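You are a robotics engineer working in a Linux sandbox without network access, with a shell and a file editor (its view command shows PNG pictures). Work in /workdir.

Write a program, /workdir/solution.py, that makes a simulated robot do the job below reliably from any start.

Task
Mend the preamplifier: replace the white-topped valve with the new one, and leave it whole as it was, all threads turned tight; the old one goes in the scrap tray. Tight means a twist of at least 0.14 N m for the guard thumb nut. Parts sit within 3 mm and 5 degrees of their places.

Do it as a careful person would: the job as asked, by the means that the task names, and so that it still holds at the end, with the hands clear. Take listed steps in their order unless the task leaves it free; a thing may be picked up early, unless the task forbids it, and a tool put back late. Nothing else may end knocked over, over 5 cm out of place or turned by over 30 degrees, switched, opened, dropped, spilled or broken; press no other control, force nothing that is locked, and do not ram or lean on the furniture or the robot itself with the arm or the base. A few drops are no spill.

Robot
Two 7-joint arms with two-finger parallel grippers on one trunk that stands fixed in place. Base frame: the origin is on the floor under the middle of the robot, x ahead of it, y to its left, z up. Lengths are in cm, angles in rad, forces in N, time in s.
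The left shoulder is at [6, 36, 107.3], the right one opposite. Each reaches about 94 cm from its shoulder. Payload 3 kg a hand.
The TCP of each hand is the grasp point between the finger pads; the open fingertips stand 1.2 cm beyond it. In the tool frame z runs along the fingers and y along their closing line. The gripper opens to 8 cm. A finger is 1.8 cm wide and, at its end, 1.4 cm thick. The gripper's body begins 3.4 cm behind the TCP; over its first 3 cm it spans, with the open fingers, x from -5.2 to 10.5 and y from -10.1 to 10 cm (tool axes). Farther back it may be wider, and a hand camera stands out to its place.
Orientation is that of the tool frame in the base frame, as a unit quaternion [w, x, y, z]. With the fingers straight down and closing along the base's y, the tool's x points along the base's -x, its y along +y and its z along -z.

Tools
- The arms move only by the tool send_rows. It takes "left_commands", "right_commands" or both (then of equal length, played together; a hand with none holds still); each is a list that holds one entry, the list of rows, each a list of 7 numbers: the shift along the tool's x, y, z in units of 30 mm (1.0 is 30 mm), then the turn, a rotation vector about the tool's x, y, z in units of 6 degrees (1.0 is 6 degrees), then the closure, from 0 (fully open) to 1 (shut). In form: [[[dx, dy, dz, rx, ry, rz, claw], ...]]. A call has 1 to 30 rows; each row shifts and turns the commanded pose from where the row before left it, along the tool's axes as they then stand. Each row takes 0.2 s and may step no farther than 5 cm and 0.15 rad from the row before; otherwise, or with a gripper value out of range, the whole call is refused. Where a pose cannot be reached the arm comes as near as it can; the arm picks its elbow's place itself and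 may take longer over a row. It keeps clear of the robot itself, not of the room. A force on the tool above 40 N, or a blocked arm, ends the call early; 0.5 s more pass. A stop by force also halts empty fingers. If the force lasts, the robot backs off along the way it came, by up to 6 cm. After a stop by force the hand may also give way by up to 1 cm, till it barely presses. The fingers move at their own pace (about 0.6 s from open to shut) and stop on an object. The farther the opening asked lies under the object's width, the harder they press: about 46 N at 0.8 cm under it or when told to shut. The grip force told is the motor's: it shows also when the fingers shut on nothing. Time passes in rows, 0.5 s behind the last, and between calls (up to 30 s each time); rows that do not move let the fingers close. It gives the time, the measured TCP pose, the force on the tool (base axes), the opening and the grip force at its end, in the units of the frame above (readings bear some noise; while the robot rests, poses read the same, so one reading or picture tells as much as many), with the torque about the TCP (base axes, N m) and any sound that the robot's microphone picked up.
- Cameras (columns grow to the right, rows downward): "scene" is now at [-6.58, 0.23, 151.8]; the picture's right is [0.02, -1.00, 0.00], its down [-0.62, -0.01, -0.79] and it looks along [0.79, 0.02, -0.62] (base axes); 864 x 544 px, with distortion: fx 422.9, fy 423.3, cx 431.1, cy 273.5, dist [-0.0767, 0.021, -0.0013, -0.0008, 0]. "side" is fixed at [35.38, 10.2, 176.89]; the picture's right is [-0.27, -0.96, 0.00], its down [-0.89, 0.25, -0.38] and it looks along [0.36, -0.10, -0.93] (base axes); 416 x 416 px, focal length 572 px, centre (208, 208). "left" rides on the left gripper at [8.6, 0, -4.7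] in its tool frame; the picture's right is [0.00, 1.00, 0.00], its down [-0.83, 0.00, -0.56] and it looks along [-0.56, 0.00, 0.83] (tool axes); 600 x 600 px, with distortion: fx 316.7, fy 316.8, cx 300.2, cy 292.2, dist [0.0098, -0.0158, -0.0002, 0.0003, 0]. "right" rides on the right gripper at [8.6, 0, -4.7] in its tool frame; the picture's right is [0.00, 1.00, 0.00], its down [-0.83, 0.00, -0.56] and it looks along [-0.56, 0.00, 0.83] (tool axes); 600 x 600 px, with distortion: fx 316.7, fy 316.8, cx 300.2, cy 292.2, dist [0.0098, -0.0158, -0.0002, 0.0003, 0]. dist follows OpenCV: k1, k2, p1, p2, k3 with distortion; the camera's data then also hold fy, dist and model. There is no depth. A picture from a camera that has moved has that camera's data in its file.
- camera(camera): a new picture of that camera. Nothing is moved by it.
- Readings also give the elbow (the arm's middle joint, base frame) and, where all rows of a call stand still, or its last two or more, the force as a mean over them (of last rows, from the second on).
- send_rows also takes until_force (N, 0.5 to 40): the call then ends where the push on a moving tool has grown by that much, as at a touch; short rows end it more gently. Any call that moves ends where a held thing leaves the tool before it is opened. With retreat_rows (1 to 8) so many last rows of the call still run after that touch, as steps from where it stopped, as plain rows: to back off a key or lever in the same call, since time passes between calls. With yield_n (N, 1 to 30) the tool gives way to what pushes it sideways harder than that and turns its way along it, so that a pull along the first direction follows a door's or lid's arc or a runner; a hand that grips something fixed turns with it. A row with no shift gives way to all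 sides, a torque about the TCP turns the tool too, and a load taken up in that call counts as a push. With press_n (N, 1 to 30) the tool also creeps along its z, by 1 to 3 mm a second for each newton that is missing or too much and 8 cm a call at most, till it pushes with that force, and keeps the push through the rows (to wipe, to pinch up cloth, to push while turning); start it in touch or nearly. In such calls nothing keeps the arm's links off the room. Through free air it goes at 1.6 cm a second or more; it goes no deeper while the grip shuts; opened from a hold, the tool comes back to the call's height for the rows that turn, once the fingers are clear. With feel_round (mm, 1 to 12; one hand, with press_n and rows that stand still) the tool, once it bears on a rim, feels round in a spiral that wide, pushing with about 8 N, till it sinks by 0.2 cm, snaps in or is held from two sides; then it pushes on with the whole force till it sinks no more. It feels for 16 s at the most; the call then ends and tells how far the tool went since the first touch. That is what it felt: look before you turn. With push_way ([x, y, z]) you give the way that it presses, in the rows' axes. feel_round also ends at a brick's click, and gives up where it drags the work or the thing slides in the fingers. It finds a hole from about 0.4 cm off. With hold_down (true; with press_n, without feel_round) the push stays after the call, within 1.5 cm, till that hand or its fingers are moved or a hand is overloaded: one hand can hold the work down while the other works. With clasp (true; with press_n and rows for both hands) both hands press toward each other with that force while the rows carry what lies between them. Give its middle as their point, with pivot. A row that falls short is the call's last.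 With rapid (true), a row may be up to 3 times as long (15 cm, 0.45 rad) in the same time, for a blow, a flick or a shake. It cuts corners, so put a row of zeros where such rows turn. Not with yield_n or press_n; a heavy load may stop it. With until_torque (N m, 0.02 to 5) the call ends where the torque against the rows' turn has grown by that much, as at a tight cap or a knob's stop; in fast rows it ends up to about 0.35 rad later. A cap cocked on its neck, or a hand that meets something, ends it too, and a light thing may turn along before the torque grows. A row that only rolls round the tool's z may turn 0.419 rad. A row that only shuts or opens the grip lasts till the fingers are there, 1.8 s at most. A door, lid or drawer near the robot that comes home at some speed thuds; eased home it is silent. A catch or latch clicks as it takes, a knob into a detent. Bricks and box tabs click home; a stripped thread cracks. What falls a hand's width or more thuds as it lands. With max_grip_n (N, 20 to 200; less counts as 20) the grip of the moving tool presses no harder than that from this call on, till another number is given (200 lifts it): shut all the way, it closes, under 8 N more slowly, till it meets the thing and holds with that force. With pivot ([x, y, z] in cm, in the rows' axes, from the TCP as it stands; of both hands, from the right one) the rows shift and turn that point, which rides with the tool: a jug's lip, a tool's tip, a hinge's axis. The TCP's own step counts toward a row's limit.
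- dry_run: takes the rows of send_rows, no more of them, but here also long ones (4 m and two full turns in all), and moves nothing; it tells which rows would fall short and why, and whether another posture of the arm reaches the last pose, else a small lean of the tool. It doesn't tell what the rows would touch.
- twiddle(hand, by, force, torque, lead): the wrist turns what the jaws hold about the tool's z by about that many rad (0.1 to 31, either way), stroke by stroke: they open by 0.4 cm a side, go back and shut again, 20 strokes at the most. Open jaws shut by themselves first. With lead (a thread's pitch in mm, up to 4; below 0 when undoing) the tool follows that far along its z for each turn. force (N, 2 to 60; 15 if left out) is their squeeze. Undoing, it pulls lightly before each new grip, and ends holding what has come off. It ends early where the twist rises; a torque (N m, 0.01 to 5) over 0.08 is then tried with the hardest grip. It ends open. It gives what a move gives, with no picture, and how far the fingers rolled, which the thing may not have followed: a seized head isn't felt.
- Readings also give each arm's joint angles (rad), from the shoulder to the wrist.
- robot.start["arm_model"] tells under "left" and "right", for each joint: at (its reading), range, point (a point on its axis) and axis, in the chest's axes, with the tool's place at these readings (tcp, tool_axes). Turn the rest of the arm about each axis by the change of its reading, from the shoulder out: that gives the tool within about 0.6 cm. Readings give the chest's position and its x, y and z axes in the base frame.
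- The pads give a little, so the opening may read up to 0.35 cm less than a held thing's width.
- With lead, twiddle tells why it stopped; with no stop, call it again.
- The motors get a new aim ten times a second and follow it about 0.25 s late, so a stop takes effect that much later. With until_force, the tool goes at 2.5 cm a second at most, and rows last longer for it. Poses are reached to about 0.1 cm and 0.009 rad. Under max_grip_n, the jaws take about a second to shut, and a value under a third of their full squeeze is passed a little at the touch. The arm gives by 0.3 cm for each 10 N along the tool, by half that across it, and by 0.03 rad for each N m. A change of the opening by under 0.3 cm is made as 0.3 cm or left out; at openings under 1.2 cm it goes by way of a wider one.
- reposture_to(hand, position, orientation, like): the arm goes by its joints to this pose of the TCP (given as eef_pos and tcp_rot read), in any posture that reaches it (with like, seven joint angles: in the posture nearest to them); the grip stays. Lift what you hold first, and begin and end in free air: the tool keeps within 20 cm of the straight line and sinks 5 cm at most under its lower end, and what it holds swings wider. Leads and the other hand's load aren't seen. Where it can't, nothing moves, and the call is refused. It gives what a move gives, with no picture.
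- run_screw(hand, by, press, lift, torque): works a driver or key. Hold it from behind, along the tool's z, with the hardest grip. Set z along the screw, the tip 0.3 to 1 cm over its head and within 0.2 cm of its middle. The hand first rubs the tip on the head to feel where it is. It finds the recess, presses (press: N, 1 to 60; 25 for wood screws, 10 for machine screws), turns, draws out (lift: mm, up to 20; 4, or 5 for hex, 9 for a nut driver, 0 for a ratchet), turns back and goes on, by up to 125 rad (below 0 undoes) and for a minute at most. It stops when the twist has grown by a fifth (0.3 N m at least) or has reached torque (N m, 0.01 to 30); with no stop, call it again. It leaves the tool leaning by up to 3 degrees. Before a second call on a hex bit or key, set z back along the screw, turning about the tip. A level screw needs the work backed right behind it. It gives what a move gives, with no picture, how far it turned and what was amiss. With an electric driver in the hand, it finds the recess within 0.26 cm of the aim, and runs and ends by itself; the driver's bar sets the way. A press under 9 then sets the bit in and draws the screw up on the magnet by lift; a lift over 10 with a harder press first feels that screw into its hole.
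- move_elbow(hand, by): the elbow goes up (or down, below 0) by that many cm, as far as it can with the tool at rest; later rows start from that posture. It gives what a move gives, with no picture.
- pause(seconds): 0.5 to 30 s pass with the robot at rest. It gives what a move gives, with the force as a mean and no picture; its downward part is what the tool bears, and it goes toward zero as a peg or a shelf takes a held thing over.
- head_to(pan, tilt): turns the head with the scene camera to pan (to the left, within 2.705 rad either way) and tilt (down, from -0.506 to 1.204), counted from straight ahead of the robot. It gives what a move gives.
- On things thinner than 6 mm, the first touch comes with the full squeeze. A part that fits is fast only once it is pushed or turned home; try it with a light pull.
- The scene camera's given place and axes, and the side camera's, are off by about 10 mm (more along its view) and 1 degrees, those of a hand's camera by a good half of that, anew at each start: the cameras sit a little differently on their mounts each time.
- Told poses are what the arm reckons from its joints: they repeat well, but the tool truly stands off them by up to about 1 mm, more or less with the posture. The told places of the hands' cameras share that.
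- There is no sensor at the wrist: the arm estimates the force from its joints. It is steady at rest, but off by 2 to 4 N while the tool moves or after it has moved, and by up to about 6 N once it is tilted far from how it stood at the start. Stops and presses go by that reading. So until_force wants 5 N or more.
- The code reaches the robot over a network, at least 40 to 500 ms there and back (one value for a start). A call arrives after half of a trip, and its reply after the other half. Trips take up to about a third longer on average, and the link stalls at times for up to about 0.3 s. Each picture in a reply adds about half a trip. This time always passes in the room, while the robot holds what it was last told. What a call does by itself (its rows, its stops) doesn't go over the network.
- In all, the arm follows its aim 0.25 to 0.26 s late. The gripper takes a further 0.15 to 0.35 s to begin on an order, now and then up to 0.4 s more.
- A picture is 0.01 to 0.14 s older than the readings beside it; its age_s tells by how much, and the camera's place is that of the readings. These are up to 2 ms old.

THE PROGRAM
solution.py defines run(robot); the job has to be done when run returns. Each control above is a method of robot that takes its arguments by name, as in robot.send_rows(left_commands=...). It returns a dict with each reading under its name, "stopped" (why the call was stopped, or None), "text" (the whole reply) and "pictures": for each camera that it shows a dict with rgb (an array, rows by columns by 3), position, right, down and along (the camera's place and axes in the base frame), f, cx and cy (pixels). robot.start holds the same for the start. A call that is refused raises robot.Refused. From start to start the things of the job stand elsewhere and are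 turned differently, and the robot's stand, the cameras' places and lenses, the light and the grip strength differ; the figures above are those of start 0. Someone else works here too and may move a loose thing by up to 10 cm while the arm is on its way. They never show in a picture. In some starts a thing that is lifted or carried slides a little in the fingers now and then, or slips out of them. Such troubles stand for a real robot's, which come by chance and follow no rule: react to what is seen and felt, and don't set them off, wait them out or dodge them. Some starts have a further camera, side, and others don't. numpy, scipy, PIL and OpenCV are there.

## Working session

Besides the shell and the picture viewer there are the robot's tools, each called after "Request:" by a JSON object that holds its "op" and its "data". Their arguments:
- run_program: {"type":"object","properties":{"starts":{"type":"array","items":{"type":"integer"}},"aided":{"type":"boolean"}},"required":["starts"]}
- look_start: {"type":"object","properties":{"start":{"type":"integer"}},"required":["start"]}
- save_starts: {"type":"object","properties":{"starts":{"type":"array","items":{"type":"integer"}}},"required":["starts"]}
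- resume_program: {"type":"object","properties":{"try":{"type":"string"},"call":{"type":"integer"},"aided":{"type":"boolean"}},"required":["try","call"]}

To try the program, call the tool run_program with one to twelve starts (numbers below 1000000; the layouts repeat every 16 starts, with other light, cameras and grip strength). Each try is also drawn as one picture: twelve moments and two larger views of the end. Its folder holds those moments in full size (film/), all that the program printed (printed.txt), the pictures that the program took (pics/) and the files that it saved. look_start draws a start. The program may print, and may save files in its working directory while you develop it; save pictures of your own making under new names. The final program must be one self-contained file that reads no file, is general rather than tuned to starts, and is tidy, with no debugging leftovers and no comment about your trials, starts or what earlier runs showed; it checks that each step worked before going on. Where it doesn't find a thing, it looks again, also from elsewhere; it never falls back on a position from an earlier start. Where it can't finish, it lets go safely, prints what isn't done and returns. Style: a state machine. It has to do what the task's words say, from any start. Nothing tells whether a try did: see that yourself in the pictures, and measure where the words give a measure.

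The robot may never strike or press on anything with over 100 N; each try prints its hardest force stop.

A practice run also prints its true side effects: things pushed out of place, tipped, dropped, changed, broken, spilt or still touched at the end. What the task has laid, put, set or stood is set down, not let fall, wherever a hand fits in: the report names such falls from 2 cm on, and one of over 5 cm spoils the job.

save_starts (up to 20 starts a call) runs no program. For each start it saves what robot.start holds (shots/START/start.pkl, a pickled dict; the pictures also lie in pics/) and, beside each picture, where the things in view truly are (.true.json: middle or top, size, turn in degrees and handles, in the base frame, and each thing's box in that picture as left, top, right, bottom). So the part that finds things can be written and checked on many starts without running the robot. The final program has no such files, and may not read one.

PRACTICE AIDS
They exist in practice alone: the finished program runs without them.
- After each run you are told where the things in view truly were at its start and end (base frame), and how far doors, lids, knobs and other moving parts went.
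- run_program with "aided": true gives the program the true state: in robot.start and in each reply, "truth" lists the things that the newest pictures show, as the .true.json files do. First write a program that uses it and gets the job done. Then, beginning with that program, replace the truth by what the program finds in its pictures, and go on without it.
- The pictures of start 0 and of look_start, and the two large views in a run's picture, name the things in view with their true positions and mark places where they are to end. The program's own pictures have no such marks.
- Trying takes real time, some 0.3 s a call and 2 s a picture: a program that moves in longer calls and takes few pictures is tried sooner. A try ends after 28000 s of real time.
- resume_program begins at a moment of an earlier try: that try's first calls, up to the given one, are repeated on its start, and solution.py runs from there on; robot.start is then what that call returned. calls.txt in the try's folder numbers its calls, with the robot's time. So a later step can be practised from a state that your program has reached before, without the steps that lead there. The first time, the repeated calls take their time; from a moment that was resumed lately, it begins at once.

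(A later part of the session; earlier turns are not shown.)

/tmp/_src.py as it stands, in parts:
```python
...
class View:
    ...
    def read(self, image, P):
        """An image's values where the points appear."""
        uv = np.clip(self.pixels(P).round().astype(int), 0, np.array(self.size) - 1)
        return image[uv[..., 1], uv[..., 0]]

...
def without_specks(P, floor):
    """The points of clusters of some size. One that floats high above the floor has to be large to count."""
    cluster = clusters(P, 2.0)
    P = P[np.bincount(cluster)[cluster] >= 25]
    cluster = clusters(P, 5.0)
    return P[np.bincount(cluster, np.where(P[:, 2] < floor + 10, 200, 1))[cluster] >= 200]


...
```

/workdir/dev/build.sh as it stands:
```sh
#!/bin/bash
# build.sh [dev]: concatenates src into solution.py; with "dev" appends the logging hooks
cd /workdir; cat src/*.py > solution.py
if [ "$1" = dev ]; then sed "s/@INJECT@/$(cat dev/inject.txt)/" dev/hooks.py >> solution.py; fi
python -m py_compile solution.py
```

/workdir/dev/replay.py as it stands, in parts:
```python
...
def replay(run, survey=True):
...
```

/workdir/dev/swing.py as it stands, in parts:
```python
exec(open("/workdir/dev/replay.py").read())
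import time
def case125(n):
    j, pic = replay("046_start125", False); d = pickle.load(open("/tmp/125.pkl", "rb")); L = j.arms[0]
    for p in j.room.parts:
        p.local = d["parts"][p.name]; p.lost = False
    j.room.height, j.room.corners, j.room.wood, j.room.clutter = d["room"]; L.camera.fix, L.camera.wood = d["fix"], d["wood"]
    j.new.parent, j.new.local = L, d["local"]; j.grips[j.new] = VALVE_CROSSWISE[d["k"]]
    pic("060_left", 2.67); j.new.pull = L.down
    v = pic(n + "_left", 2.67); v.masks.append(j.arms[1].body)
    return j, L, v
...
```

```bash
cd /workdir && cat src/40_room.py | sed -n 1,175p; cat dev/replay.py
```

```text
# ---------------------------------------------------------------- the bench and the free air above it

ROOMY = 2.2


def thin_out(P, size):
    """One point for each occupied cell, and how many fell in it."""
    codes = np.floor(P / size).astype(int) @ (1, 2000, 4000000)
    _, cell, counts = np.unique(codes, return_inverse=True, return_counts=True)
    return np.column_stack([np.bincount(cell, P[:, k]) for k in range(3)]) / counts[:, None], counts


def clusters(P, link):
    """For each point, the number of the cluster that it belongs to."""
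    pairs = KDTree(P).query_pairs(link, output_type="ndarray")
    return connected_components(coo_matrix((np.ones(len(pairs)), pairs.T), (len(P),) * 2), directed=False)[1]


def without_specks(P, floor):
    """The points of clusters of some size. One that floats high above the floor has to be large to count."""
    cluster = clusters(P, 2.0)
    P = P[np.bincount(cluster)[cluster] >= 25]
    cluster = clusters(P, 5.0)
    return P[np.bincount(cluster, np.where(P[:, 2] < floor + 10, 200, 1))[cluster] >= 200]


def extent(values):
    """Where values that lie densely begin and end; short dense runs don't count."""
    cell = (np.floor(values) - np.floor(values.min())).astype(int)
    counts = np.bincount(cell)
    dense = np.flatnonzero(binary_opening(counts > 0.45 * np.percentile(counts, 80), np.ones(7)))
    if not len(dense):
        raise Trouble("the bench is not in sight")
    return [np.median(values[cell == k]) for k in dense[[0, -1]]]


def gaps(groups, poses, P):
    """For each pose, the least distance from the points to each group of shapes there (6 at the most)."""
    least = np.full((len(groups), len(poses)), 6.0)
    corners = [carry(T, skin(shapes, 9))[..., None].astype(np.float32) for shapes, T in groups]
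    bounds = [(Q.min(0) - 3, Q.max(0) + 3) for Q in corners]
    P = P.astype(np.float32)
    for first in range(0, len(poses) if len(P) else 0, 40):
        T = poses[first:first + 40].astype(np.float32)
        near = P[((P > T[:, :3, 3].min(0) - 30) & (P < T[:, :3, 3].max(0) + 30)).all(1)]
        local = T[:, :3, :3].swapaxes(1, 2) @ (near.T - T[:, :3, 3:])
        for row, body, (lo, hi) in zip(least, groups, bounds):
            which, point = np.nonzero(((local > lo) & (local < hi)).all(1))
            np.minimum.at(row, first + which, distance([body], local[which, :, point]))
    return least


class Room:
    """What stands where: the bench, the job's parts, and everything else as a cloud of points."""

    def __init__(self, arms, parts):
        self.arms, self.parts = arms, parts
        self.height, self.corners, self.wood, self.clutter = 0.0, None, np.zeros((0, 3)), np.zeros((0, 3))
        self.whim, self.dice = 0.0, np.random.default_rng(0)

    def load(self, arm):
        return next((part for part in self.parts if part.parent is arm), None)

    def burden(self, arm):
        """The shapes of the hand's load and their pose in the hand, or None."""
        part = self.load(arm)
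        return part and (part.kind.shapes, part.local)

    def bodies(self, but=()):
        """The parts that are known to stand somewhere."""
        return [part.body for part in self.parts if part.known and part.parent not in self.arms and part not in but]

    def chart(self, pairs, views, height=None):
        """Learns the bench and what stands on it from stereo pairs; the views weed out points in thin air.

        Tall things may reach out of the pictures, so they are taken to be taller than they look.
        """
        P, counts = thin_out(np.vstack([stereo(*pair) for pair in pairs]), 1.0)
        P = P[(counts > 2) & (P[:, 2] > 45) & (P[:, 2] < 130)]
        if len(P) < 500:
            raise Trouble("the bench is not in sight")
        if height is None:
            levels = np.arange(45, 115, 0.25)
            height = levels[np.argmax([(np.abs(P[:, 2] - z) < 0.6).sum() for z in levels])]
        flat = thin_out(P[np.abs(P[:, 2] - height) < 1.0] * (1, 1, 0), 1.0)[0] + height * EZ
        front = extent(flat[:, 0])[0]
        right, left = extent(flat[flat[:, 0] < front + 14, 1])
        self.height, self.corners = height, np.array([(front, right), (np.percentile(flat[:, 0], 99), left)])
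        self.wood = flat[self.inset(flat) > 0]
        for arm in self.arms:
            arm.elbow_room = max(abs(arm.shoulder[1]) + 9, (arm.side * self.corners[:, 1]).max() - 9.5)
        P = P[P[:, 2] > height + 1.6]
        P = P[distance(self.bodies(), P) > 2.0]
        for view in views:
            view.sort_colours(self.wood, self.bodies())
            bare = view.tint("wood", P, lambda image: cv2.erode(image, np.ones((7, 7), np.uint8))) > 0.8
            P = P[~(view.shows(P) & bare)]
        P = without_specks(P, height)
        tall = thin_out(P[P[:, 2] > height + 12], 2.0)[0]
        self.clutter = np.vstack([P, *(tall + more * EZ for more in (3, 6, 9))])

    def inset(self, P):
        """How far inside the bench's edges the points lie."""
        return np.minimum(P[..., :2] - self.corners[0], self.corners[1] - P[..., :2]).min(-1)

    def places(self, step, margin=0.0):
        """Places on the bench that are not out of reach."""
        P = lattice(*[np.arange(lo + margin, hi - margin, step) for lo, hi in self.corners.T], [self.height])
        return P[np.min([np.linalg.norm(P - arm.shoulder, axis=1) for arm in self.arms], 0) < 91]

    def vacant(self, places):
        """Which of the places have nothing tall standing on them."""
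        tall = self.clutter[np.abs(self.clutter[:, 2] - self.height - 7.5) < 2.5]
        return KDTree(tall[:, :2]).query_ball_point(places[:, :2], 2.0, return_length=True) < 5

    def ledges(self, but):
        """Places on the flat tops of the parts."""
        tops = [carry(T, lattice(*[np.arange(lo + 0.25, hi, 0.5) for lo, hi in zip(s.lo[:2], s.hi)], [s.hi[2]]))
                for shapes, T in self.bodies(but) for s in shapes if isinstance(s, Box) and T[2, 2] > 0.9]
        return np.vstack([np.zeros((0, 3)), *tops])

    def obstacles(self, arm, spare=()):
        skins = [carry(part.pose, part.kind.skin) for part in self.parts
                 if part.placed and part.parent is not arm and part not in spare]
        hands = [carry(other.pose, np.vstack([HAND_SKIN, skin(finger_shapes(other.gap), 1.0)]))
                 for other in self.arms if other is not arm and other not in spare]
        return np.vstack([self.clutter, *skins, *hands])

    def clearance(self, arm, poses, gap, load=None, spare=()):
        """How far the hand, its fingers and its load (shapes, pose in the hand) keep from everything, at each pose."""
        groups = [(HAND, np.eye(4)), (finger_shapes(gap), np.eye(4))] + ([load] if load else [])
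        least = gaps(groups, poses, self.obstacles(arm, spare))
        for row, (shapes, T) in zip(least, groups):
            P = poses[:, :3, :3] @ carry(T, skin(shapes, 3)).T + poses[:, :3, 3:]
            row[:] = np.minimum(row, np.minimum(P[:, 2] - self.height, arm.side_room - arm.side * P[:, 1]).min(1))
        return least

    def forearm_room(self, arm, forearms):
        P = self.obstacles(arm, self.arms)
        near = KDTree(P).query(forearms, distance_upper_bound=12)[0] if len(P) else np.inf
        return np.minimum(near, forearms[..., 2] - self.height).min(1) - 7.0

    def ease(self, arm, poses, gap, lift, spare=(), joint_room=0.45):
        """Rates poses that the hand comes down to from `lift` above: up to 3 where all is roomy, -inf where it can't.

        `whim` blurs the ratings, so that a step that keeps failing is tried in other ways.
        """
        poses, rating = np.array(poses), np.full(len(poses), -np.inf)
        near = np.flatnonzero(arm.stretch(poses) < 81)
        free = np.full((2, len(near)), 6.0)
        for up in np.linspace(0, lift, 3 if lift else 1):
            free = np.minimum(free, self.clearance(arm, raised(poses[near], up), gap, spare=spare))
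            good = (free[0] > 0.4) & (free[1] > 0.05)
            near, free = near[good], free[:, good]
        if len(near):
            room, forearms = arm.reach(poses[near], lift)
            merit = 1.5 * np.minimum(free[0] / 2.5, 1) + 0.5 * np.minimum(free[1], 1) + np.minimum(room / joint_room, 1)
            rating[near] = np.where((room > 0.13) & (self.forearm_room(arm, forearms) > 0.5), merit, -np.inf)
        return rating + self.whim * self.dice.uniform(-1, 1, len(rating))

    def escape(self, arm, T):
        """The small shifts that lead from a tight pose to where there is room, beginning with the pose itself."""
        steps, poses = unit(lattice((0, -1, 1), (0, -1, 1), (0, 1))), [T]
        for _ in range(9):
            trials = pose(steps) @ poses[-1]
            free = np.minimum(self.clearance(arm, trials, arm.gap, self.burden(arm)), ROOMY + 0.3)
            overreach = np.maximum(0, arm.stretch(trials) - 78.5)
            best = (free.min(0) + 0.3 * free.sum(0) + 0.1 * steps[:, 2] - 1.5 * overreach).argmax()
            if free[:, 0].min() > ROOMY or best == 0:
                break
            poses.append(trials[best])
        return poses

    def wriggle(self, arm):
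        """Small shifts and turns that give the hand and the joints more room."""
"""replays the survey of a clean run from its pictures: j, pic = replay(RUN)"""
exec(open("/workdir/dev/off.py").read())
import json
def replay(run, survey=True):
    d = glob.glob(f"/workdir/runs/{run}*")[0]; n = int(d.split("start")[1]); j = Job(Fake(n))
    files = [f for f in sorted(glob.glob(d + "/pics/*.png")) if not os.path.basename(f).startswith("000")]
    def pic(f, gap=8.0):
        f = f if "/" in f else f"{d}/pics/{f}.png"
        p = json.load(open(f[:-4] + ".json")); p["rgb"] = cv2.imread(f)[..., ::-1]; arm = j.arms["right" in os.path.basename(f)]
        put(arm, frame(*(p[k] for k in ("position", "right", "down", "along"))) @ inv(MOUNT), arm.home_joints); arm.readings[f"{arm.name}_finger_gap"] = gap
        return View(p, arm.camera, arm.pose, gap)
    def picture(arm):
        f = files.pop(0); assert arm.name in os.path.basename(f), f
        return pic(f)
    def travel(s, arm, goal, alone=True): o = s.other(arm); put(o, o.home, o.home_joints)
    Arm.picture, Worker.travel = picture, travel
    _chart = Room.chart; j.charts = []
    def chart(s, *a): j.charts.append(a); _chart(s, *a)
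    Room.chart = chart
    if survey: j.survey()
    Room.chart = _chart
    for a in j.arms: put(a, a.home, a.home_joints)
    return j, pic
```

```bash
cd /workdir && ./dev/build.sh dev && cat > /tmp/rp.py <<'EOF'
exec(open("/workdir/dev/replay.py").read())
import time
print(without_specks(np.zeros((0,3)), 80).shape)
print(without_specks(np.random.rand(5,3), 80).shape)
for r in ("046_start125","046_start135"):
    t=time.time()
    j,pic=replay(r)
    C=j.room.clutter
    print(r, len(C), C.min(0), C.max(0), time.time()-t)
    for p in j.room.parts: print(p.name, p.middle, p.lost)
EOF
OMP_NUM_THREADS=1 python /tmp/rp.py
```

```text
(0, 3)
(0, 3)
046_start125 10280 [ 69.88 -61.41  81.49] [179.62  82.45 135.04] 9.188538789749146
preamplifier [71.49 15.85 84.29] False
scrap tray [ 73.61 -19.98  81.08] False
holder [75.62 31.62 81.88] False
new valve [68.91 39.44 81.45] False
old valve [71.15 14.96 88.23] False
shield [71.15 14.96 92.98] False
guard plate [71.15 14.96 93.8 ] False
left nut [71.15 20.56 95.13] False
right nut [71.14  9.36 95.13] False
046_start135 10700 [ 65.22 -66.39  81.6 ] [109.42  74.22 127.53] 9.326262474060059
preamplifier [66.49 10.81 84.41] False
scrap tray [ 74.76 -22.45  81.2 ] False
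holder [63.68 23.37 82.  ] False
new valve [65.84 -6.78 81.56] False
old valve [66.14  9.93 88.35] False
shield [66.14  9.93 93.1 ] False
guard plate [66.14  9.93 93.92] False
left nut [66.14 15.53 95.25] False
right nut [66.15  4.33 95.25] False
```

Request:
{"op": "resume_program", "data": {"try": "runs/046_start125", "call": 50, "aided": true}}

```text
start 125: the program ran to its end; ended at 199 s after 40 calls; force stops 0; side effects: none; picture: runs/050_start125/film.png
truly, at the start (base frame, cm): guard plate middle [71.1, 15.0, 93.9], turned -90.0 degrees; valve middle [69.2, 39.5, 81.5], turned 82.0 degrees; valve shield middle [71.1, 15.0, 88.8], turned -90.0 degrees; guard thumb nut middle [71.1, 20.6, 95.1], turned -90.0 degrees; guard thumb nut middle [71.1, 9.4, 95.1], turned -90.0 degrees; white-topped valve middle [71.1, 15.0, 88.7], turned -90.0 degrees; scrap tray top [73.6, -19.8, 80.4], turned -57.0 degrees; scrap tray middle [73.6, -19.8, 81.2], turned -57.0 degrees; pencil middle [92.3, -13.4, 88.9], turned -29.0 degrees; pen middle [92.6, -16.5, 87.5], turned 29.0 degrees; pen middle [94.9, -17.8, 87.5], turned 91.0 degrees
truly, at the end (base frame, cm): guard plate middle [71.1, 15.0, 93.9], turned -90.0 degrees; valve middle [75.5, 31.6, 84.7], turned 122.0 degrees; valve shield middle [71.1, 15.0, 88.8], turned -90.0 degrees; guard thumb nut middle [71.1, 20.6, 95.1], turned -90.0 degrees; guard thumb nut middle [71.1, 9.4, 95.1], turned -90.0 degrees; white-topped valve middle [71.1, 15.0, 88.7], turned -90.0 degrees; scrap tray top [73.6, -19.8, 80.4], turned -57.0 degrees; valve holder middle [75.6, 31.6, 81.0], turned -93.0 degrees; valve preamplifier middle [72.3, 15.0, 87.7], turned -90.0 degrees; preamplifier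 leaflet middle [90.5, 17.4, 93.3], turned -88.0 degrees; fern middle [88.0, 53.0, 91.9], turned -90.0 degrees
truly, parts that move: top sideboard drawer slides from 0 (shut) to 308 (open) mm: 0 at the start, 0 to 0 on the way, 0 at the end; left sideboard door turns from 0 (shut) to 108 (open) degrees: 0 at the start, 0 to 0 on the way, 0 at the end
Trying to stand the new valve in the holder: the new valve has swung round in the fingers
Trying to stand the new valve in the holder: not to be found: the new valve
GONE
```

```bash
cd /workdir && cat dev/lg.sh; ./dev/lg.sh 050_start125 | cut -c1-220
```

```text
#!/bin/bash
# lg.sh RUN [from_call] [to_call] [v|q|s]: compact log (s = only states, troubles, probes, notes)
for f in $(ls -d /workdir/runs/$1*); do
awk -v a=${2:-0} -v b=${3:-99999} '{n=$1; gsub(/\[/,"",n); if ($1 !~ /^\[/ || (n+0>=a && n+0<=b)) print}' $f/log.txt | if [ "$4" = v ]; then grep -v " camera  \| measure \| hold " | sed -E 's/ q=\[[^]]*\]//; s/ cpu=0\.[0-9]//; s/send_rows/rows/; s/  +/ /g'; elif [ "$4" = q ]; then cat; elif [ "$4" = s ]; then grep -v "^\[[0-9]* [0-9]*s\]     [lr] \| measure \| hold \| choose " | sed -E 's/  +/ /g'; else grep -v "^\[[0-9]* [0-9]*s\]     [lr] " | sed -E 's/  +/ /g; s/ at \[[^]]*\] [-0-9.]*//'; fi | cut -c1-${W:-210}; done
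[50 116s] STATE STAND_VALVE
[51 119s] vantage holder [-4.65 5.24 -1. ]
[53 121s] SLIDE new valve sup=0.16 move=[0.07 0. 1.48] belief ERR [-0.83 -0.09 -1.84] yaw -48.2/120.0 tilt 0.4/28
[53 121s] PIVOT new valve sup=0.70 (0.954374013013334, 13.845263091879092) ERR [-0.67 -0.05 -0.62] yaw -48.2/120.0 tilt 13.5/28
[53 121s] TROUBLE STAND_VALVE: the new valve has swung round in the fingers
[53 121s] STATE STAND_VALVE
[55 128s] hold new valve sup=0.62 move=[0. 0. 0.] belief ERR [-0.54 0.02 -0.51] yaw -117.7/39.0 tilt 78.6/64
[57 138s] let go new valve [73.37 44.6 81.7 ] [73.37 44.6 81.11]
[59 142s] TROUBLE STAND_VALVE: not to be found: the new valve
[63 148s] look_below new valve -> None [([70.9, 40.3, 81.5], -44.0, 93)]
[63 148s] measure holder sup=0.91 d=[-0.06 -0.07 0. ] ERR [-0.03 -0.05 -0.12] yaw -3.3/-93.0 tilt 0.0/0
[63 148s] seek new valve True VALVE [72.88 43.89 81.61] ERR [ 0.02 -0.01 -0.07] yaw 61.4/-44.0 tilt 92.4/93
[67 157s] seek new valve True VALVE [72.91 43.89 81.61] ERR [ 0.03 0.01 -0.07] yaw 61.1/-44.0 tilt 92.4/93
[67 157s] STATE STAND_VALVE
[67 157s] choose new valve ('left', array([-0.2 , 0. , 5.94]), array([ 0.98, 0. , -0.21]))
[70 164s] measure new valve sup=0.57 d=[-0.15 0.05 0. ] ERR [-0.05 0.02 -0.07] yaw 62.3/-44.0 tilt 92.4/93
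[73 168s] measure new valve sup=0.59 d=[-0. 0.02 0. ] ERR [-0.04 0.04 -0.07] yaw 62.4/-44.0 tilt 92.4/93
[79 178s] hold new valve sup=0.72 move=[0. 0. 0.] belief ERR [0.11 0.07 0.05] yaw 67.4/-44.0 tilt 92.4/93
[80 185s] vantage holder [-4.7 5.19 0. ]
[82 187s] hold new valve sup=0.80 move=[0. 0. 0.] belief ERR [ 0.03 -0.02 -0. ] yaw -48.4/122.0 tilt 0.6/1
[82 187s] measure preamplifier sup=0.61 d=[-0.19 0.24 -0. ] 
[82 187s] measure holder sup=0.92 d=[-0.15 0.11 0. ] ERR [-0.18 0.06 -0.12] yaw -3.7/-93.0 tilt 0.0/0
[82 187s] measure holder sup=0.92 d=[-0. 0. 0.] ERR [-0.18 0.06 -0.12] yaw -3.8/-93.0 tilt 0.0/0
[86 195s] sink new valve True off=[ 0.06 -0. 0.14] yaw=0.13
[87 195s] hold new valve sup=0.81 move=[0. 0. 0.] belief ERR [ 0.01 0.01 -0.06] yaw -48.6/121.0 tilt 0.5/1
[87 195s] let go new valve [75.48 31.66 80.62] [75.42 31.66 80.48]
[90 199s] measure new valve sup=0.79 d=[-0.09 0.06 0. ] ERR [-0.17 0.13 -0.12] yaw -48.8/122.0 tilt 0.0/0
```

View /workdir/runs/050_start125/film.png

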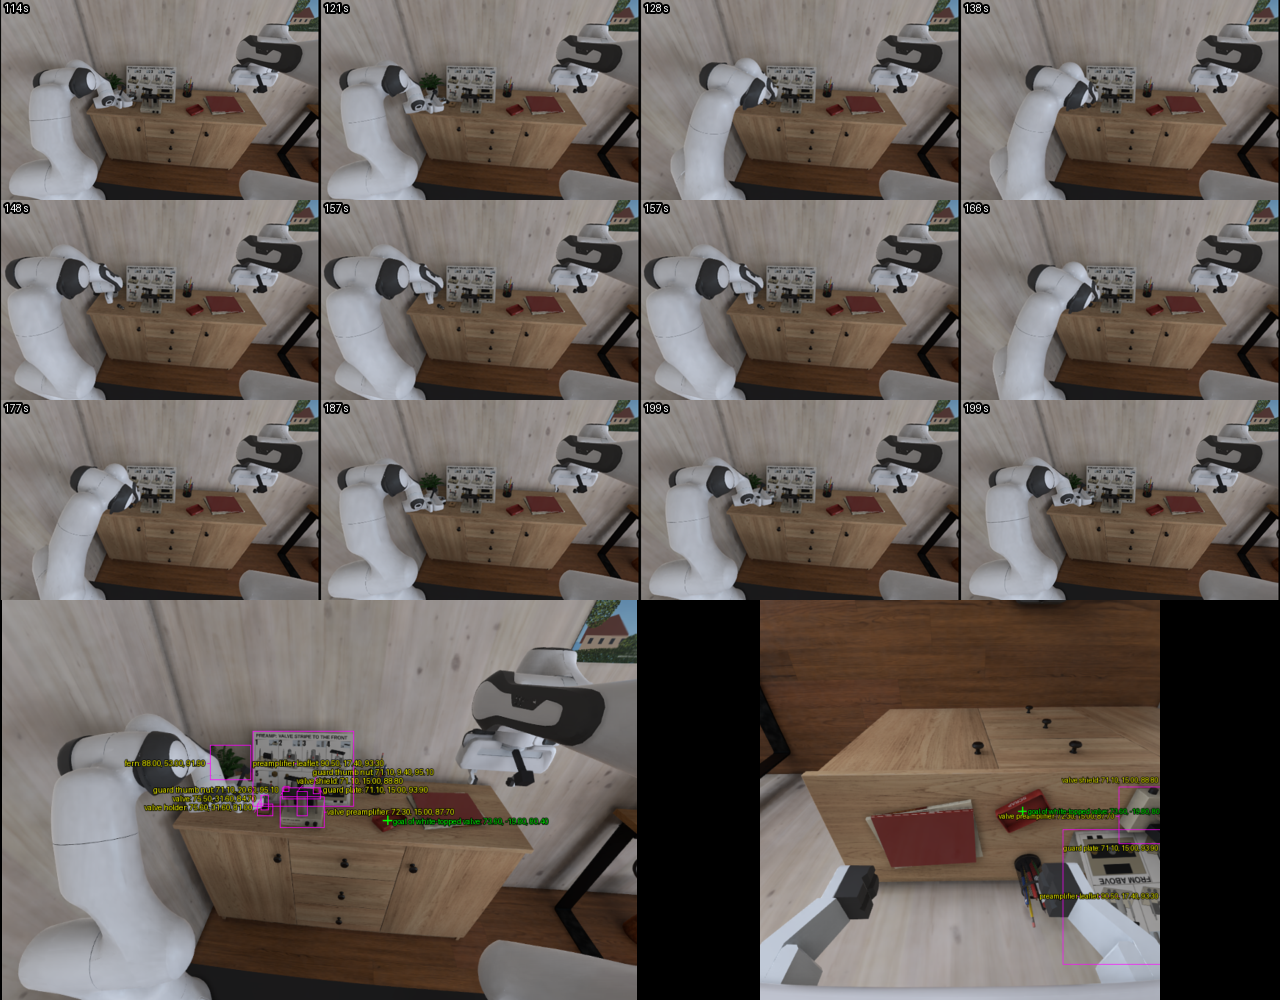

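Request:
{"op": "resume_program", "data": {"try": "runs/046_start125", "call": 59, "aided": true}}

```text
start 125: the program ran to its end; ended at 222 s after 36 calls; force stops 0; side effects: none; picture: runs/051_start125/film.png
truly, at the start (base frame, cm): guard plate middle [71.1, 15.0, 93.9], turned -90.0 degrees; valve middle [69.2, 39.5, 81.5], turned 82.0 degrees; valve shield middle [71.1, 15.0, 88.8], turned -90.0 degrees; guard thumb nut middle [71.1, 20.6, 95.1], turned -90.0 degrees; guard thumb nut middle [71.1, 9.4, 95.1], turned -90.0 degrees; white-topped valve middle [71.1, 15.0, 88.7], turned -90.0 degrees; scrap tray top [73.6, -19.8, 80.4], turned -57.0 degrees; scrap tray middle [73.6, -19.8, 81.2], turned -57.0 degrees; pencil middle [92.3, -13.4, 88.9], turned -29.0 degrees; pen middle [92.6, -16.5, 87.5], turned 29.0 degrees; pen middle [94.9, -17.8, 87.5], turned 91.0 degrees
truly, at the end (base frame, cm): guard plate middle [71.1, 15.0, 93.9], turned -90.0 degrees; valve middle [75.8, 31.4, 84.7], turned -71.0 degrees; valve shield middle [71.1, 15.0, 88.8], turned -90.0 degrees; guard thumb nut middle [71.1, 20.6, 95.1], turned -90.0 degrees; guard thumb nut middle [71.1, 9.4, 95.1], turned -90.0 degrees; white-topped valve middle [71.1, 15.0, 88.7], turned -90.0 degrees; scrap tray top [73.6, -19.8, 80.4], turned -57.0 degrees; valve holder middle [75.9, 31.4, 81.0], turned -91.0 degrees; valve preamplifier middle [72.3, 15.0, 87.7], turned -90.0 degrees; preamplifier leaflet middle [90.5, 17.4, 93.3], turned -88.0 degrees; fern middle [88.0, 53.0, 91.9], turned -90.0 degrees
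truly, parts that move: top sideboard drawer slides from 0 (shut) to 308 (open) mm: 0 at the start, 0 to 0 on the way, 0 at the end; left sideboard door turns from 0 (shut) to 108 (open) degrees: 0 at the start, 0 to 0 on the way, 0 at the end
Trying to stand the new valve in the holder: the new valve did not stay in the holder
GONE
```

Request:
{"op": "run_program", "data": {"starts": [138,139,140,141,142,143,144,145,146,147,148,149]}}

```text
start 138: the program ran to its end; ended at 1298 s after 301 calls; force stops 0; side effects: none; picture: runs/052_start138/film.png
truly, at the start (base frame, cm): guard plate middle [71.1, 10.0, 93.9], turned -90.0 degrees; valve middle [67.6, 26.2, 81.5], turned -55.0 degrees; valve shield middle [71.1, 10.0, 88.8], turned -90.0 degrees; guard thumb nut middle [71.1, 15.6, 95.1], turned -90.0 degrees; guard thumb nut middle [71.1, 4.4, 95.1], turned -90.0 degrees; white-topped valve middle [71.1, 10.0, 88.7], turned -90.0 degrees; scrap tray top [79.2, -18.2, 80.4], turned -88.0 degrees
truly, at the end (base frame, cm): guard plate middle [71.0, 10.1, 93.9], turned -90.0 degrees; valve middle [71.0, 10.0, 88.7], turned -90.0 degrees; valve shield middle [71.0, 10.0, 88.8], turned -92.0 degrees; guard thumb nut middle [71.0, 15.6, 95.1], turned 119.0 degrees; guard thumb nut middle [71.0, 4.4, 95.1], turned -73.0 degrees; white-topped valve middle [78.8, -19.3, 81.9], turned -7.0 degrees; scrap tray top [79.2, -18.2, 80.4], turned -88.0 degrees
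truly, parts that move: top sideboard drawer slides from 0 (shut) to 308 (open) mm: 0 at the start, 0 to 0 on the way, 0 at the end; left sideboard door turns from 0 (shut) to 108 (open) degrees: 0 at the start, 0 to 0 on the way, 0 at the end
The preamplifier is mended.

start 139: the program ran to its end; ended at 1421 s after 385 calls; force stops 0; side effects: none; picture: runs/052_start139/film.png
truly, at the start (base frame, cm): guard plate middle [61.1, 15.0, 93.9], turned -90.0 degrees; valve middle [57.0, 34.7, 81.5], turned -49.0 degrees; valve shield middle [61.1, 15.0, 88.8], turned -90.0 degrees; guard thumb nut middle [61.1, 20.6, 95.1], turned -90.0 degrees; guard thumb nut middle [61.1, 9.4, 95.1], turned -90.0 degrees; white-topped valve middle [61.1, 15.0, 88.7], turned -90.0 degrees; scrap tray top [64.0, -20.1, 80.4], turned -67.0 degrees; valve holder middle [65.8, 31.7, 81.0], turned -103.0 degrees; pencil middle [82.3, -13.4, 88.9], turned -29.0 degrees; scrap tray middle [64.0, -20.1, 81.2], turned -67.0 degrees; pen middle [82.6, -16.5, 87.5], turned 29.0 degrees; valve preamplifier middle [62.3, 15.0, 87.7], turned -90.0 degrees; pen middle [84.9, -17.8, 87.5], turned 91.0 degrees; marker pen middle [85.3, -13.3, 87.1], turned 17.0 degrees; pencil middle [87.8, -16.6, 88.9], turned 150.0 degrees; pen middle [87.5, -13.6, 87.5], turned -152.0 degrees
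truly, at the end (base frame, cm): guard plate middle [60.8, 15.0, 93.9], turned -90.0 degrees; valve middle [60.8, 15.0, 88.7], turned -90.0 degrees; valve shield middle [60.8, 15.0, 88.8], turned -89.0 degrees; guard thumb nut middle [60.8, 20.6, 95.1], turned 53.0 degrees; guard thumb nut middle [60.8, 9.4, 95.1], turned 93.0 degrees; white-topped valve middle [64.1, -19.8, 81.9], turned 26.0 degrees; scrap tray top [64.0, -20.1, 80.4], turned -67.0 degrees; valve holder middle [65.7, 32.0, 81.0], turned -103.0 degrees; valve preamplifier middle [62.0, 15.0, 87.7], turned -90.0 degrees; scrap tray middle [64.0, -20.1, 81.2], turned -67.0 degrees
truly, parts that move: top sideboard drawer slides from 0 (shut) to 308 (open) mm: 0 at the start, 0 to 0 on the way, 0 at the end; left sideboard door turns from 0 (shut) to 108 (open) degrees: 0 at the start, 0 to 0 on the way, 0 at the end
Trying to stand the new valve in the holder: not where it was: the holder
Trying to stand the new valve in the holder: not where it was: the holder
Trying to fit the new valve: the right arm was stopped: its elbow has no room
The preamplifier is mended.

start 140: the program ran to its end; ended at 1242 s after 405 calls; force stops 0; side effects: amp guard on the floor; picture: runs/052_start140/film.png
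truly, at the start (base frame, cm): guard plate middle [76.1, 10.0, 93.9], turned -90.0 degrees; valve middle [74.8, 32.5, 81.5], turned -104.0 degrees; valve shield middle [76.1, 10.0, 88.8], turned -90.0 degrees; guard thumb nut middle [76.1, 15.6, 95.1], turned -90.0 degrees; guard thumb nut middle [76.1, 4.4, 95.1], turned -90.0 degrees; white-topped valve middle [76.1, 10.0, 88.7], turned -90.0 degrees; scrap tray top [75.9, -13.8, 80.4], turned -89.0 degrees; scrap tray middle [75.9, -13.8, 81.2], turned -89.0 degrees
truly, at the end (base frame, cm): guard plate middle [-1.7, 38.7, 0.5], turned 90.0 degrees; valve middle [76.0, 10.0, 88.7], turned -88.0 degrees; valve shield middle [76.0, 10.0, 88.8], turned -88.0 degrees; guard thumb nut middle [74.4, 36.0, 80.7], turned 141.0 degrees; guard thumb nut middle [74.4, 44.1, 80.7], turned 65.0 degrees; white-topped valve middle [77.1, -14.0, 81.9], turned -176.0 degrees; scrap tray top [75.9, -13.8, 80.4], turned -89.0 degrees
truly, parts that move: top sideboard drawer slides from 0 (shut) to 308 (open) mm: 0 at the start, 0 to 0 on the way, 0 at the end; left sideboard door turns from 0 (shut) to 108 (open) degrees: 0 at the start, 0 to 0 on the way, 0 at the end
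Trying to put the guard plate back: the left arm was stopped: stopped in row 1 (left hand): the held thing left the tool; the commanded pose is now the measured one
Trying to put the guard plate back: not to be found: the guard plate
Trying to put the guard plate back: not to be found: the guard plate
Trying to put the guard plate back: not to be found: the guard plate
Trying to put the guard plate back: not to be found: the guard plate
Trying to put the guard plate back: not to be found: the guard plate
Trying to put the guard plate back: not to be found: the guard plate
Trying to put the guard plate back: not to be found: the guard plate
Trying to put the guard plate back: not to be found: the guard plate
Trying to put the guard plate back: not to be found: the guard plate
Trying to put the guard plate back: not to be found: the guard plate
Trying to put the guard plate back: not to be found: the guard plate
Trying to put the guard plate back: not to be found: the guard plate
Trying to put the guard plate back: not to be found: the guard plate
Trying to put the guard plate back: not to be found: the guard plate
Not done: put the guard plate back; tighten the thumb nuts; check the work

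start 141: the program ran to its end; ended at 1267 s after 294 calls; force stops 0; side effects: none; picture: runs/052_start141/film.png
truly, at the start (base frame, cm): guard plate middle [71.1, 15.0, 93.9], turned -90.0 degrees; valve middle [69.2, 39.5, 81.5], turned 82.0 degrees; valve shield middle [71.1, 15.0, 88.8], turned -90.0 degrees; guard thumb nut middle [71.1, 20.6, 95.1], turned -90.0 degrees; guard thumb nut middle [71.1, 9.4, 95.1], turned -90.0 degrees; white-topped valve middle [71.1, 15.0, 88.7], turned -90.0 degrees; scrap tray top [73.6, -19.8, 80.4], turned -57.0 degrees; scrap tray middle [73.6, -19.8, 81.2], turned -57.0 degrees
truly, at the end (base frame, cm): guard plate middle [71.0, 15.0, 93.9], turned -90.0 degrees; valve middle [71.0, 15.0, 88.7], turned -93.0 degrees; valve shield middle [71.0, 15.0, 88.8], turned -91.0 degrees; guard thumb nut middle [71.1, 20.6, 95.1], turned 76.0 degrees; guard thumb nut middle [71.0, 9.4, 95.1], turned -104.0 degrees; white-topped valve middle [73.3, -19.5, 81.9], turned 35.0 degrees; scrap tray top [73.6, -19.8, 80.4], turned -57.0 degrees
truly, parts that move: top sideboard drawer slides from 0 (shut) to 308 (open) mm: 0 at the start, 0 to 0 on the way, 0 at the end; left sideboard door turns from 0 (shut) to 108 (open) degrees: 0 at the start, 0 to 0 on the way, 0 at the end
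The preamplifier is mended.

start 142: the program ran to its end; ended at 1314 s after 288 calls; force stops 0; side effects: none; picture: runs/052_start142/film.png
truly, at the start (base frame, cm): guard plate middle [71.1, 5.0, 93.9], turned -90.0 degrees; valve middle [66.9, 29.2, 81.5], turned -103.0 degrees; valve shield middle [71.1, 5.0, 88.8], turned -90.0 degrees; guard thumb nut middle [71.1, 10.6, 95.1], turned -90.0 degrees; guard thumb nut middle [71.1, -0.6, 95.1], turned -90.0 degrees; white-topped valve middle [71.1, 5.0, 88.7], turned -90.0 degrees; scrap tray top [70.6, -16.9, 80.4], turned -94.0 degrees; scrap tray middle [70.6, -16.9, 81.2], turned -94.0 degrees; valve preamplifier middle [72.3, 5.0, 87.7], turned -90.0 degrees; valve holder middle [71.5, 19.1, 81.0], turned -114.0 degrees; pencil middle [92.3, -23.4, 88.9], turned -29.0 degrees; pen middle [92.6, -26.5, 87.5], turned 29.0 degrees
truly, at the end (base frame, cm): guard plate middle [71.0, 5.0, 93.9], turned -90.0 degrees; valve middle [71.0, 5.0, 88.7], turned -89.0 degrees; valve shield middle [71.0, 5.0, 88.8], turned -88.0 degrees; guard thumb nut middle [71.0, 10.6, 95.1], turned 88.0 degrees; guard thumb nut middle [71.0, -0.6, 95.1], turned 23.0 degrees; white-topped valve middle [71.2, -16.1, 81.9], turned 179.0 degrees; scrap tray top [70.6, -16.9, 80.4], turned -94.0 degrees
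truly, parts that move: top sideboard drawer slides from 0 (shut) to 308 (open) mm: 0 at the start, 0 to 0 on the way, 0 at the end; left sideboard door turns from 0 (shut) to 108 (open) degrees: 0 at the start, 0 to 0 on the way, 0 at the end
The preamplifier is mended.

start 143: the program ran to its end; ended at 1519 s after 335 calls; force stops 0; side effects: none; picture: runs/052_start143/film.png
truly, at the start (base frame, cm): guard plate middle [76.1, 5.0, 93.9], turned -90.0 degrees; valve middle [83.9, 19.6, 81.5], turned -57.0 degrees; valve shield middle [76.1, 5.0, 88.8], turned -90.0 degrees; guard thumb nut middle [76.1, 10.6, 95.1], turned -90.0 degrees; guard thumb nut middle [76.1, -0.6, 95.1], turned -90.0 degrees; white-topped valve middle [76.1, 5.0, 88.7], turned -90.0 degrees; scrap tray top [75.3, -17.0, 80.4], turned -91.0 degrees; scrap tray middle [75.3, -17.0, 81.2], turned -91.0 degrees
truly, at the end (base frame, cm): guard plate middle [75.9, 5.0, 93.9], turned -90.0 degrees; valve middle [75.9, 5.0, 88.7], turned -90.0 degrees; valve shield middle [75.9, 5.0, 88.8], turned -96.0 degrees; guard thumb nut middle [76.0, 10.6, 95.1], turned -54.0 degrees; guard thumb nut middle [75.8, -0.6, 95.1], turned 148.0 degrees; white-topped valve middle [75.0, -17.1, 81.9], turned 176.0 degrees; scrap tray top [75.3, -17.0, 80.4], turned -91.0 degrees
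truly, parts that move: top sideboard drawer slides from 0 (shut) to 308 (open) mm: 0 at the start, 0 to 0 on the way, 0 at the end; left sideboard door turns from 0 (shut) to 108 (open) degrees: 0 at the start, 0 to 0 on the way, 0 at the end
Trying to stand the new valve in the holder: not where it was: the holder
The preamplifier is mended.

start 144: the program ran to its end; ended at 1315 s after 305 calls; force stops 0; side effects: none; picture: runs/052_start144/film.png
truly, at the start (base frame, cm): guard plate middle [76.1, 5.0, 93.9], turned -90.0 degrees; valve middle [73.6, 22.3, 81.5], turned 145.0 degrees; valve shield middle [76.1, 5.0, 88.8], turned -90.0 degrees; guard thumb nut middle [76.1, 10.6, 95.1], turned -90.0 degrees; guard thumb nut middle [76.1, -0.6, 95.1], turned -90.0 degrees; white-topped valve middle [76.1, 5.0, 88.7], turned -90.0 degrees; scrap tray top [77.2, -16.3, 80.4], turned -98.0 degrees; valve holder middle [78.5, 18.8, 81.0], turned -71.0 degrees; scrap tray middle [77.2, -16.3, 81.2], turned -98.0 degrees; valve preamplifier middle [77.3, 5.0, 87.7], turned -90.0 degrees
truly, at the end (base frame, cm): guard plate middle [76.1, 5.1, 93.9], turned -89.0 degrees; valve middle [76.0, 5.0, 88.7], turned -88.0 degrees; valve shield middle [76.0, 5.0, 88.8], turned -88.0 degrees; guard thumb nut middle [75.9, 10.6, 95.1], turned 122.0 degrees; guard thumb nut middle [76.0, -0.6, 95.1], turned 139.0 degrees; white-topped valve middle [77.4, -15.3, 81.9], turned 173.0 degrees; scrap tray top [77.2, -16.3, 80.4], turned -98.0 degrees
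truly, parts that move: top sideboard drawer slides from 0 (shut) to 308 (open) mm: 0 at the start, 0 to 0 on the way, 0 at the end; left sideboard door turns from 0 (shut) to 108 (open) degrees: 0 at the start, 0 to 0 on the way, 0 at the end
The preamplifier is mended.

start 145: the program ran to its end; ended at 1280 s after 293 calls; force stops 0; side effects: none; picture: runs/052_start145/film.png
truly, at the start (base frame, cm): guard plate middle [66.1, 20.0, 93.9], turned -90.0 degrees; valve middle [69.1, 39.4, 81.5], turned 94.0 degrees; valve shield middle [66.1, 20.0, 88.8], turned -90.0 degrees; guard thumb nut middle [66.1, 25.6, 95.1], turned -90.0 degrees; guard thumb nut middle [66.1, 14.4, 95.1], turned -90.0 degrees; white-topped valve middle [66.1, 20.0, 88.7], turned -90.0 degrees; scrap tray top [69.1, -13.7, 80.4], turned -62.0 degrees; valve holder middle [69.3, 33.8, 81.0], turned -123.0 degrees; valve preamplifier middle [67.3, 20.0, 87.7], turned -90.0 degrees; scrap tray middle [69.1, -13.7, 81.2], turned -62.0 degrees; pencil middle [87.3, -8.4, 88.9], turned -29.0 degrees; pen middle [87.6, -11.5, 87.5], turned 29.0 degrees; pen middle [89.9, -12.8, 87.5], turned 91.0 degrees; pencil middle [92.8, -11.6, 88.9], turned 150.0 degrees; marker pen middle [90.3, -8.3, 87.1], turned 17.0 degrees; pen middle [92.5, -8.6, 87.5], turned -152.0 degrees
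truly, at the end (base frame, cm): guard plate middle [65.9, 20.0, 93.9], turned -90.0 degrees; valve middle [65.9, 20.0, 88.7], turned -90.0 degrees; valve shield middle [65.9, 20.0, 88.8], turned -88.0 degrees; guard thumb nut middle [65.9, 25.6, 95.1], turned 83.0 degrees; guard thumb nut middle [66.0, 14.4, 95.1], turned 60.0 degrees; white-topped valve middle [68.7, -13.4, 81.9], turned -154.0 degrees; scrap tray top [69.1, -13.7, 80.4], turned -62.0 degrees; valve holder middle [69.2, 33.7, 81.0], turned -123.0 degrees; valve preamplifier middle [67.1, 20.0, 87.7], turned -90.0 degrees
truly, parts that move: top sideboard drawer slides from 0 (shut) to 308 (open) mm: 0 at the start, 0 to 0 on the way, 0 at the end; left sideboard door turns from 0 (shut) to 108 (open) degrees: 0 at the start, 0 to 0 on the way, 0 at the end
The preamplifier is mended.

start 146: the program ran to its end; ended at 1363 s after 345 calls; force stops 0; side effects: none; picture: runs/052_start146/film.png
truly, at the start (base frame, cm): guard plate middle [76.1, 5.0, 93.9], turned -90.0 degrees; valve middle [81.5, 25.0, 81.5], turned -130.0 degrees; valve shield middle [76.1, 5.0, 88.8], turned -90.0 degrees; guard thumb nut middle [76.1, 10.6, 95.1], turned -90.0 degrees; guard thumb nut middle [76.1, -0.6, 95.1], turned -90.0 degrees; white-topped valve middle [76.1, 5.0, 88.7], turned -90.0 degrees; scrap tray top [77.5, -22.2, 80.4], turned -76.0 degrees; scrap tray middle [77.5, -22.2, 81.2], turned -76.0 degrees; valve preamplifier middle [77.3, 5.0, 87.7], turned -90.0 degrees
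truly, at the end (base frame, cm): guard plate middle [75.9, 5.0, 93.9], turned -90.0 degrees; valve middle [75.9, 5.0, 88.7], turned -89.0 degrees; valve shield middle [75.9, 5.0, 88.8], turned -88.0 degrees; guard thumb nut middle [76.0, 10.6, 95.1], turned 51.0 degrees; guard thumb nut middle [75.9, -0.6, 95.1], turned 151.0 degrees; white-topped valve middle [77.7, -21.8, 81.9], turned -164.0 degrees; scrap tray top [77.5, -22.2, 80.4], turned -76.0 degrees
truly, parts that move: top sideboard drawer slides from 0 (shut) to 308 (open) mm: 0 at the start, 0 to 0 on the way, 0 at the end; left sideboard door turns from 0 (shut) to 108 (open) degrees: 0 at the start, 0 to 0 on the way, 0 at the end
Trying to stand the new valve in the holder: not where it was: the holder
The preamplifier is mended.

start 147: the program ran to its end; ended at 1315 s after 328 calls; force stops 0; side effects: none; picture: runs/052_start147/film.png
truly, at the start (base frame, cm): guard plate middle [76.1, 15.0, 93.9], turned -90.0 degrees; valve middle [74.5, 40.7, 81.5], turned -75.0 degrees; valve shield middle [76.1, 15.0, 88.8], turned -90.0 degrees; guard thumb nut middle [76.1, 20.6, 95.1], turned -90.0 degrees; guard thumb nut middle [76.1, 9.4, 95.1], turned -90.0 degrees; white-topped valve middle [76.1, 15.0, 88.7], turned -90.0 degrees; scrap tray top [80.2, -20.0, 80.4], turned -61.0 degrees; scrap tray middle [80.2, -20.0, 81.2], turned -61.0 degrees; pencil middle [97.3, -13.4, 88.9], turned -29.0 degrees; pen middle [97.6, -16.5, 87.5], turned 29.0 degrees; pen middle [99.9, -17.8, 87.5], turned 91.0 degrees; marker pen middle [100.3, -13.3, 87.1], turned 17.0 degrees; pencil middle [102.8, -16.6, 88.9], turned 150.0 degrees
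truly, at the end (base frame, cm): guard plate middle [75.8, 15.1, 93.9], turned -92.0 degrees; valve middle [75.8, 15.0, 88.7], turned -89.0 degrees; valve shield middle [75.8, 15.0, 88.8], turned -94.0 degrees; guard thumb nut middle [75.9, 20.6, 95.1], turned 149.0 degrees; guard thumb nut middle [75.6, 9.4, 95.1], turned 69.0 degrees; white-topped valve middle [79.7, -19.3, 81.9], turned -152.0 degrees; scrap tray top [80.2, -20.0, 80.4], turned -61.0 degrees
truly, parts that move: top sideboard drawer slides from 0 (shut) to 308 (open) mm: 0 at the start, 0 to 0 on the way, 0 at the end; left sideboard door turns from 0 (shut) to 108 (open) degrees: 0 at the start, 0 to 0 on the way, 0 at the end
Trying to stand the new valve in the holder: not where it was: the preamplifier
Trying to tighten the thumb nuts: the left arm was stopped: stopped in row 3 (left hand): the held thing left the tool; the commanded pose is now the measured one
The preamplifier is mended.

start 148: the program ran to its end; ended at 1371 s after 300 calls; force stops 0; side effects: none; picture: runs/052_start148/film.png
truly, at the start (base frame, cm): guard plate middle [76.1, 5.0, 93.9], turned -90.0 degrees; valve middle [78.5, 25.6, 81.5], turned -97.0 degrees; valve shield middle [76.1, 5.0, 88.8], turned -90.0 degrees; guard thumb nut middle [76.1, 10.6, 95.1], turned -90.0 degrees; guard thumb nut middle [76.1, -0.6, 95.1], turned -90.0 degrees; white-topped valve middle [76.1, 5.0, 88.7], turned -90.0 degrees; scrap tray top [78.3, -14.8, 80.4], turned -58.0 degrees; scrap tray middle [78.3, -14.8, 81.2], turned -58.0 degrees; valve holder middle [78.2, 18.3, 81.0], turned -82.0 degrees
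truly, at the end (base frame, cm): guard plate middle [76.1, 5.0, 93.9], turned -90.0 degrees; valve middle [76.0, 5.0, 88.7], turned -90.0 degrees; valve shield middle [76.0, 5.0, 88.8], turned -92.0 degrees; guard thumb nut middle [76.1, 10.6, 95.1], turned 103.0 degrees; guard thumb nut middle [76.0, -0.6, 95.1], turned 138.0 degrees; white-topped valve middle [77.6, -13.7, 81.9], turned -146.0 degrees; scrap tray top [78.3, -14.8, 80.4], turned -58.0 degrees
truly, parts that move: top sideboard drawer slides from 0 (shut) to 308 (open) mm: 0 at the start, 0 to 0 on the way, 0 at the end; left sideboard door turns from 0 (shut) to 108 (open) degrees: 0 at the start, 0 to 0 on the way, 0 at the end
The preamplifier is mended.

start 149: the program ran to its end; ended at 1250 s after 303 calls; force stops 0; side effects: none; picture: runs/052_start149/film.png
truly, at the start (base frame, cm): guard plate middle [71.1, 10.0, 93.9], turned -90.0 degrees; valve middle [71.8, 34.0, 81.5], turned 119.0 degrees; valve shield middle [71.1, 10.0, 88.8], turned -90.0 degrees; guard thumb nut middle [71.1, 15.6, 95.1], turned -90.0 degrees; guard thumb nut middle [71.1, 4.4, 95.1], turned -90.0 degrees; white-topped valve middle [71.1, 10.0, 88.7], turned -90.0 degrees; scrap tray top [71.9, -22.6, 80.4], turned -113.0 degrees; valve holder middle [72.1, 23.8, 81.0], turned -92.0 degrees; valve preamplifier middle [72.3, 10.0, 87.7], turned -90.0 degrees; scrap tray middle [71.9, -22.6, 81.2], turned -113.0 degrees; fern middle [88.0, 48.0, 91.9], turned -90.0 degrees
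truly, at the end (base frame, cm): guard plate middle [71.1, 10.1, 93.9], turned -90.0 degrees; valve middle [71.0, 10.0, 88.7], turned -90.0 degrees; valve shield middle [71.0, 10.0, 88.8], turned -89.0 degrees; guard thumb nut middle [71.0, 15.6, 95.1], turned 91.0 degrees; guard thumb nut middle [71.0, 4.4, 95.1], turned -74.0 degrees; white-topped valve middle [71.7, -22.3, 81.9], turned 153.0 degrees; scrap tray top [71.9, -22.6, 80.4], turned -113.0 degrees
truly, parts that move: top sideboard drawer slides from 0 (shut) to 308 (open) mm: 0 at the start, 0 to 0 on the way, 0 at the end; left sideboard door turns from 0 (shut) to 108 (open) degrees: 0 at the start, 0 to 0 on the way, 0 at the end
Trying to tighten the thumb nuts: not where it was: the left nut
The preamplifier is mended.
```

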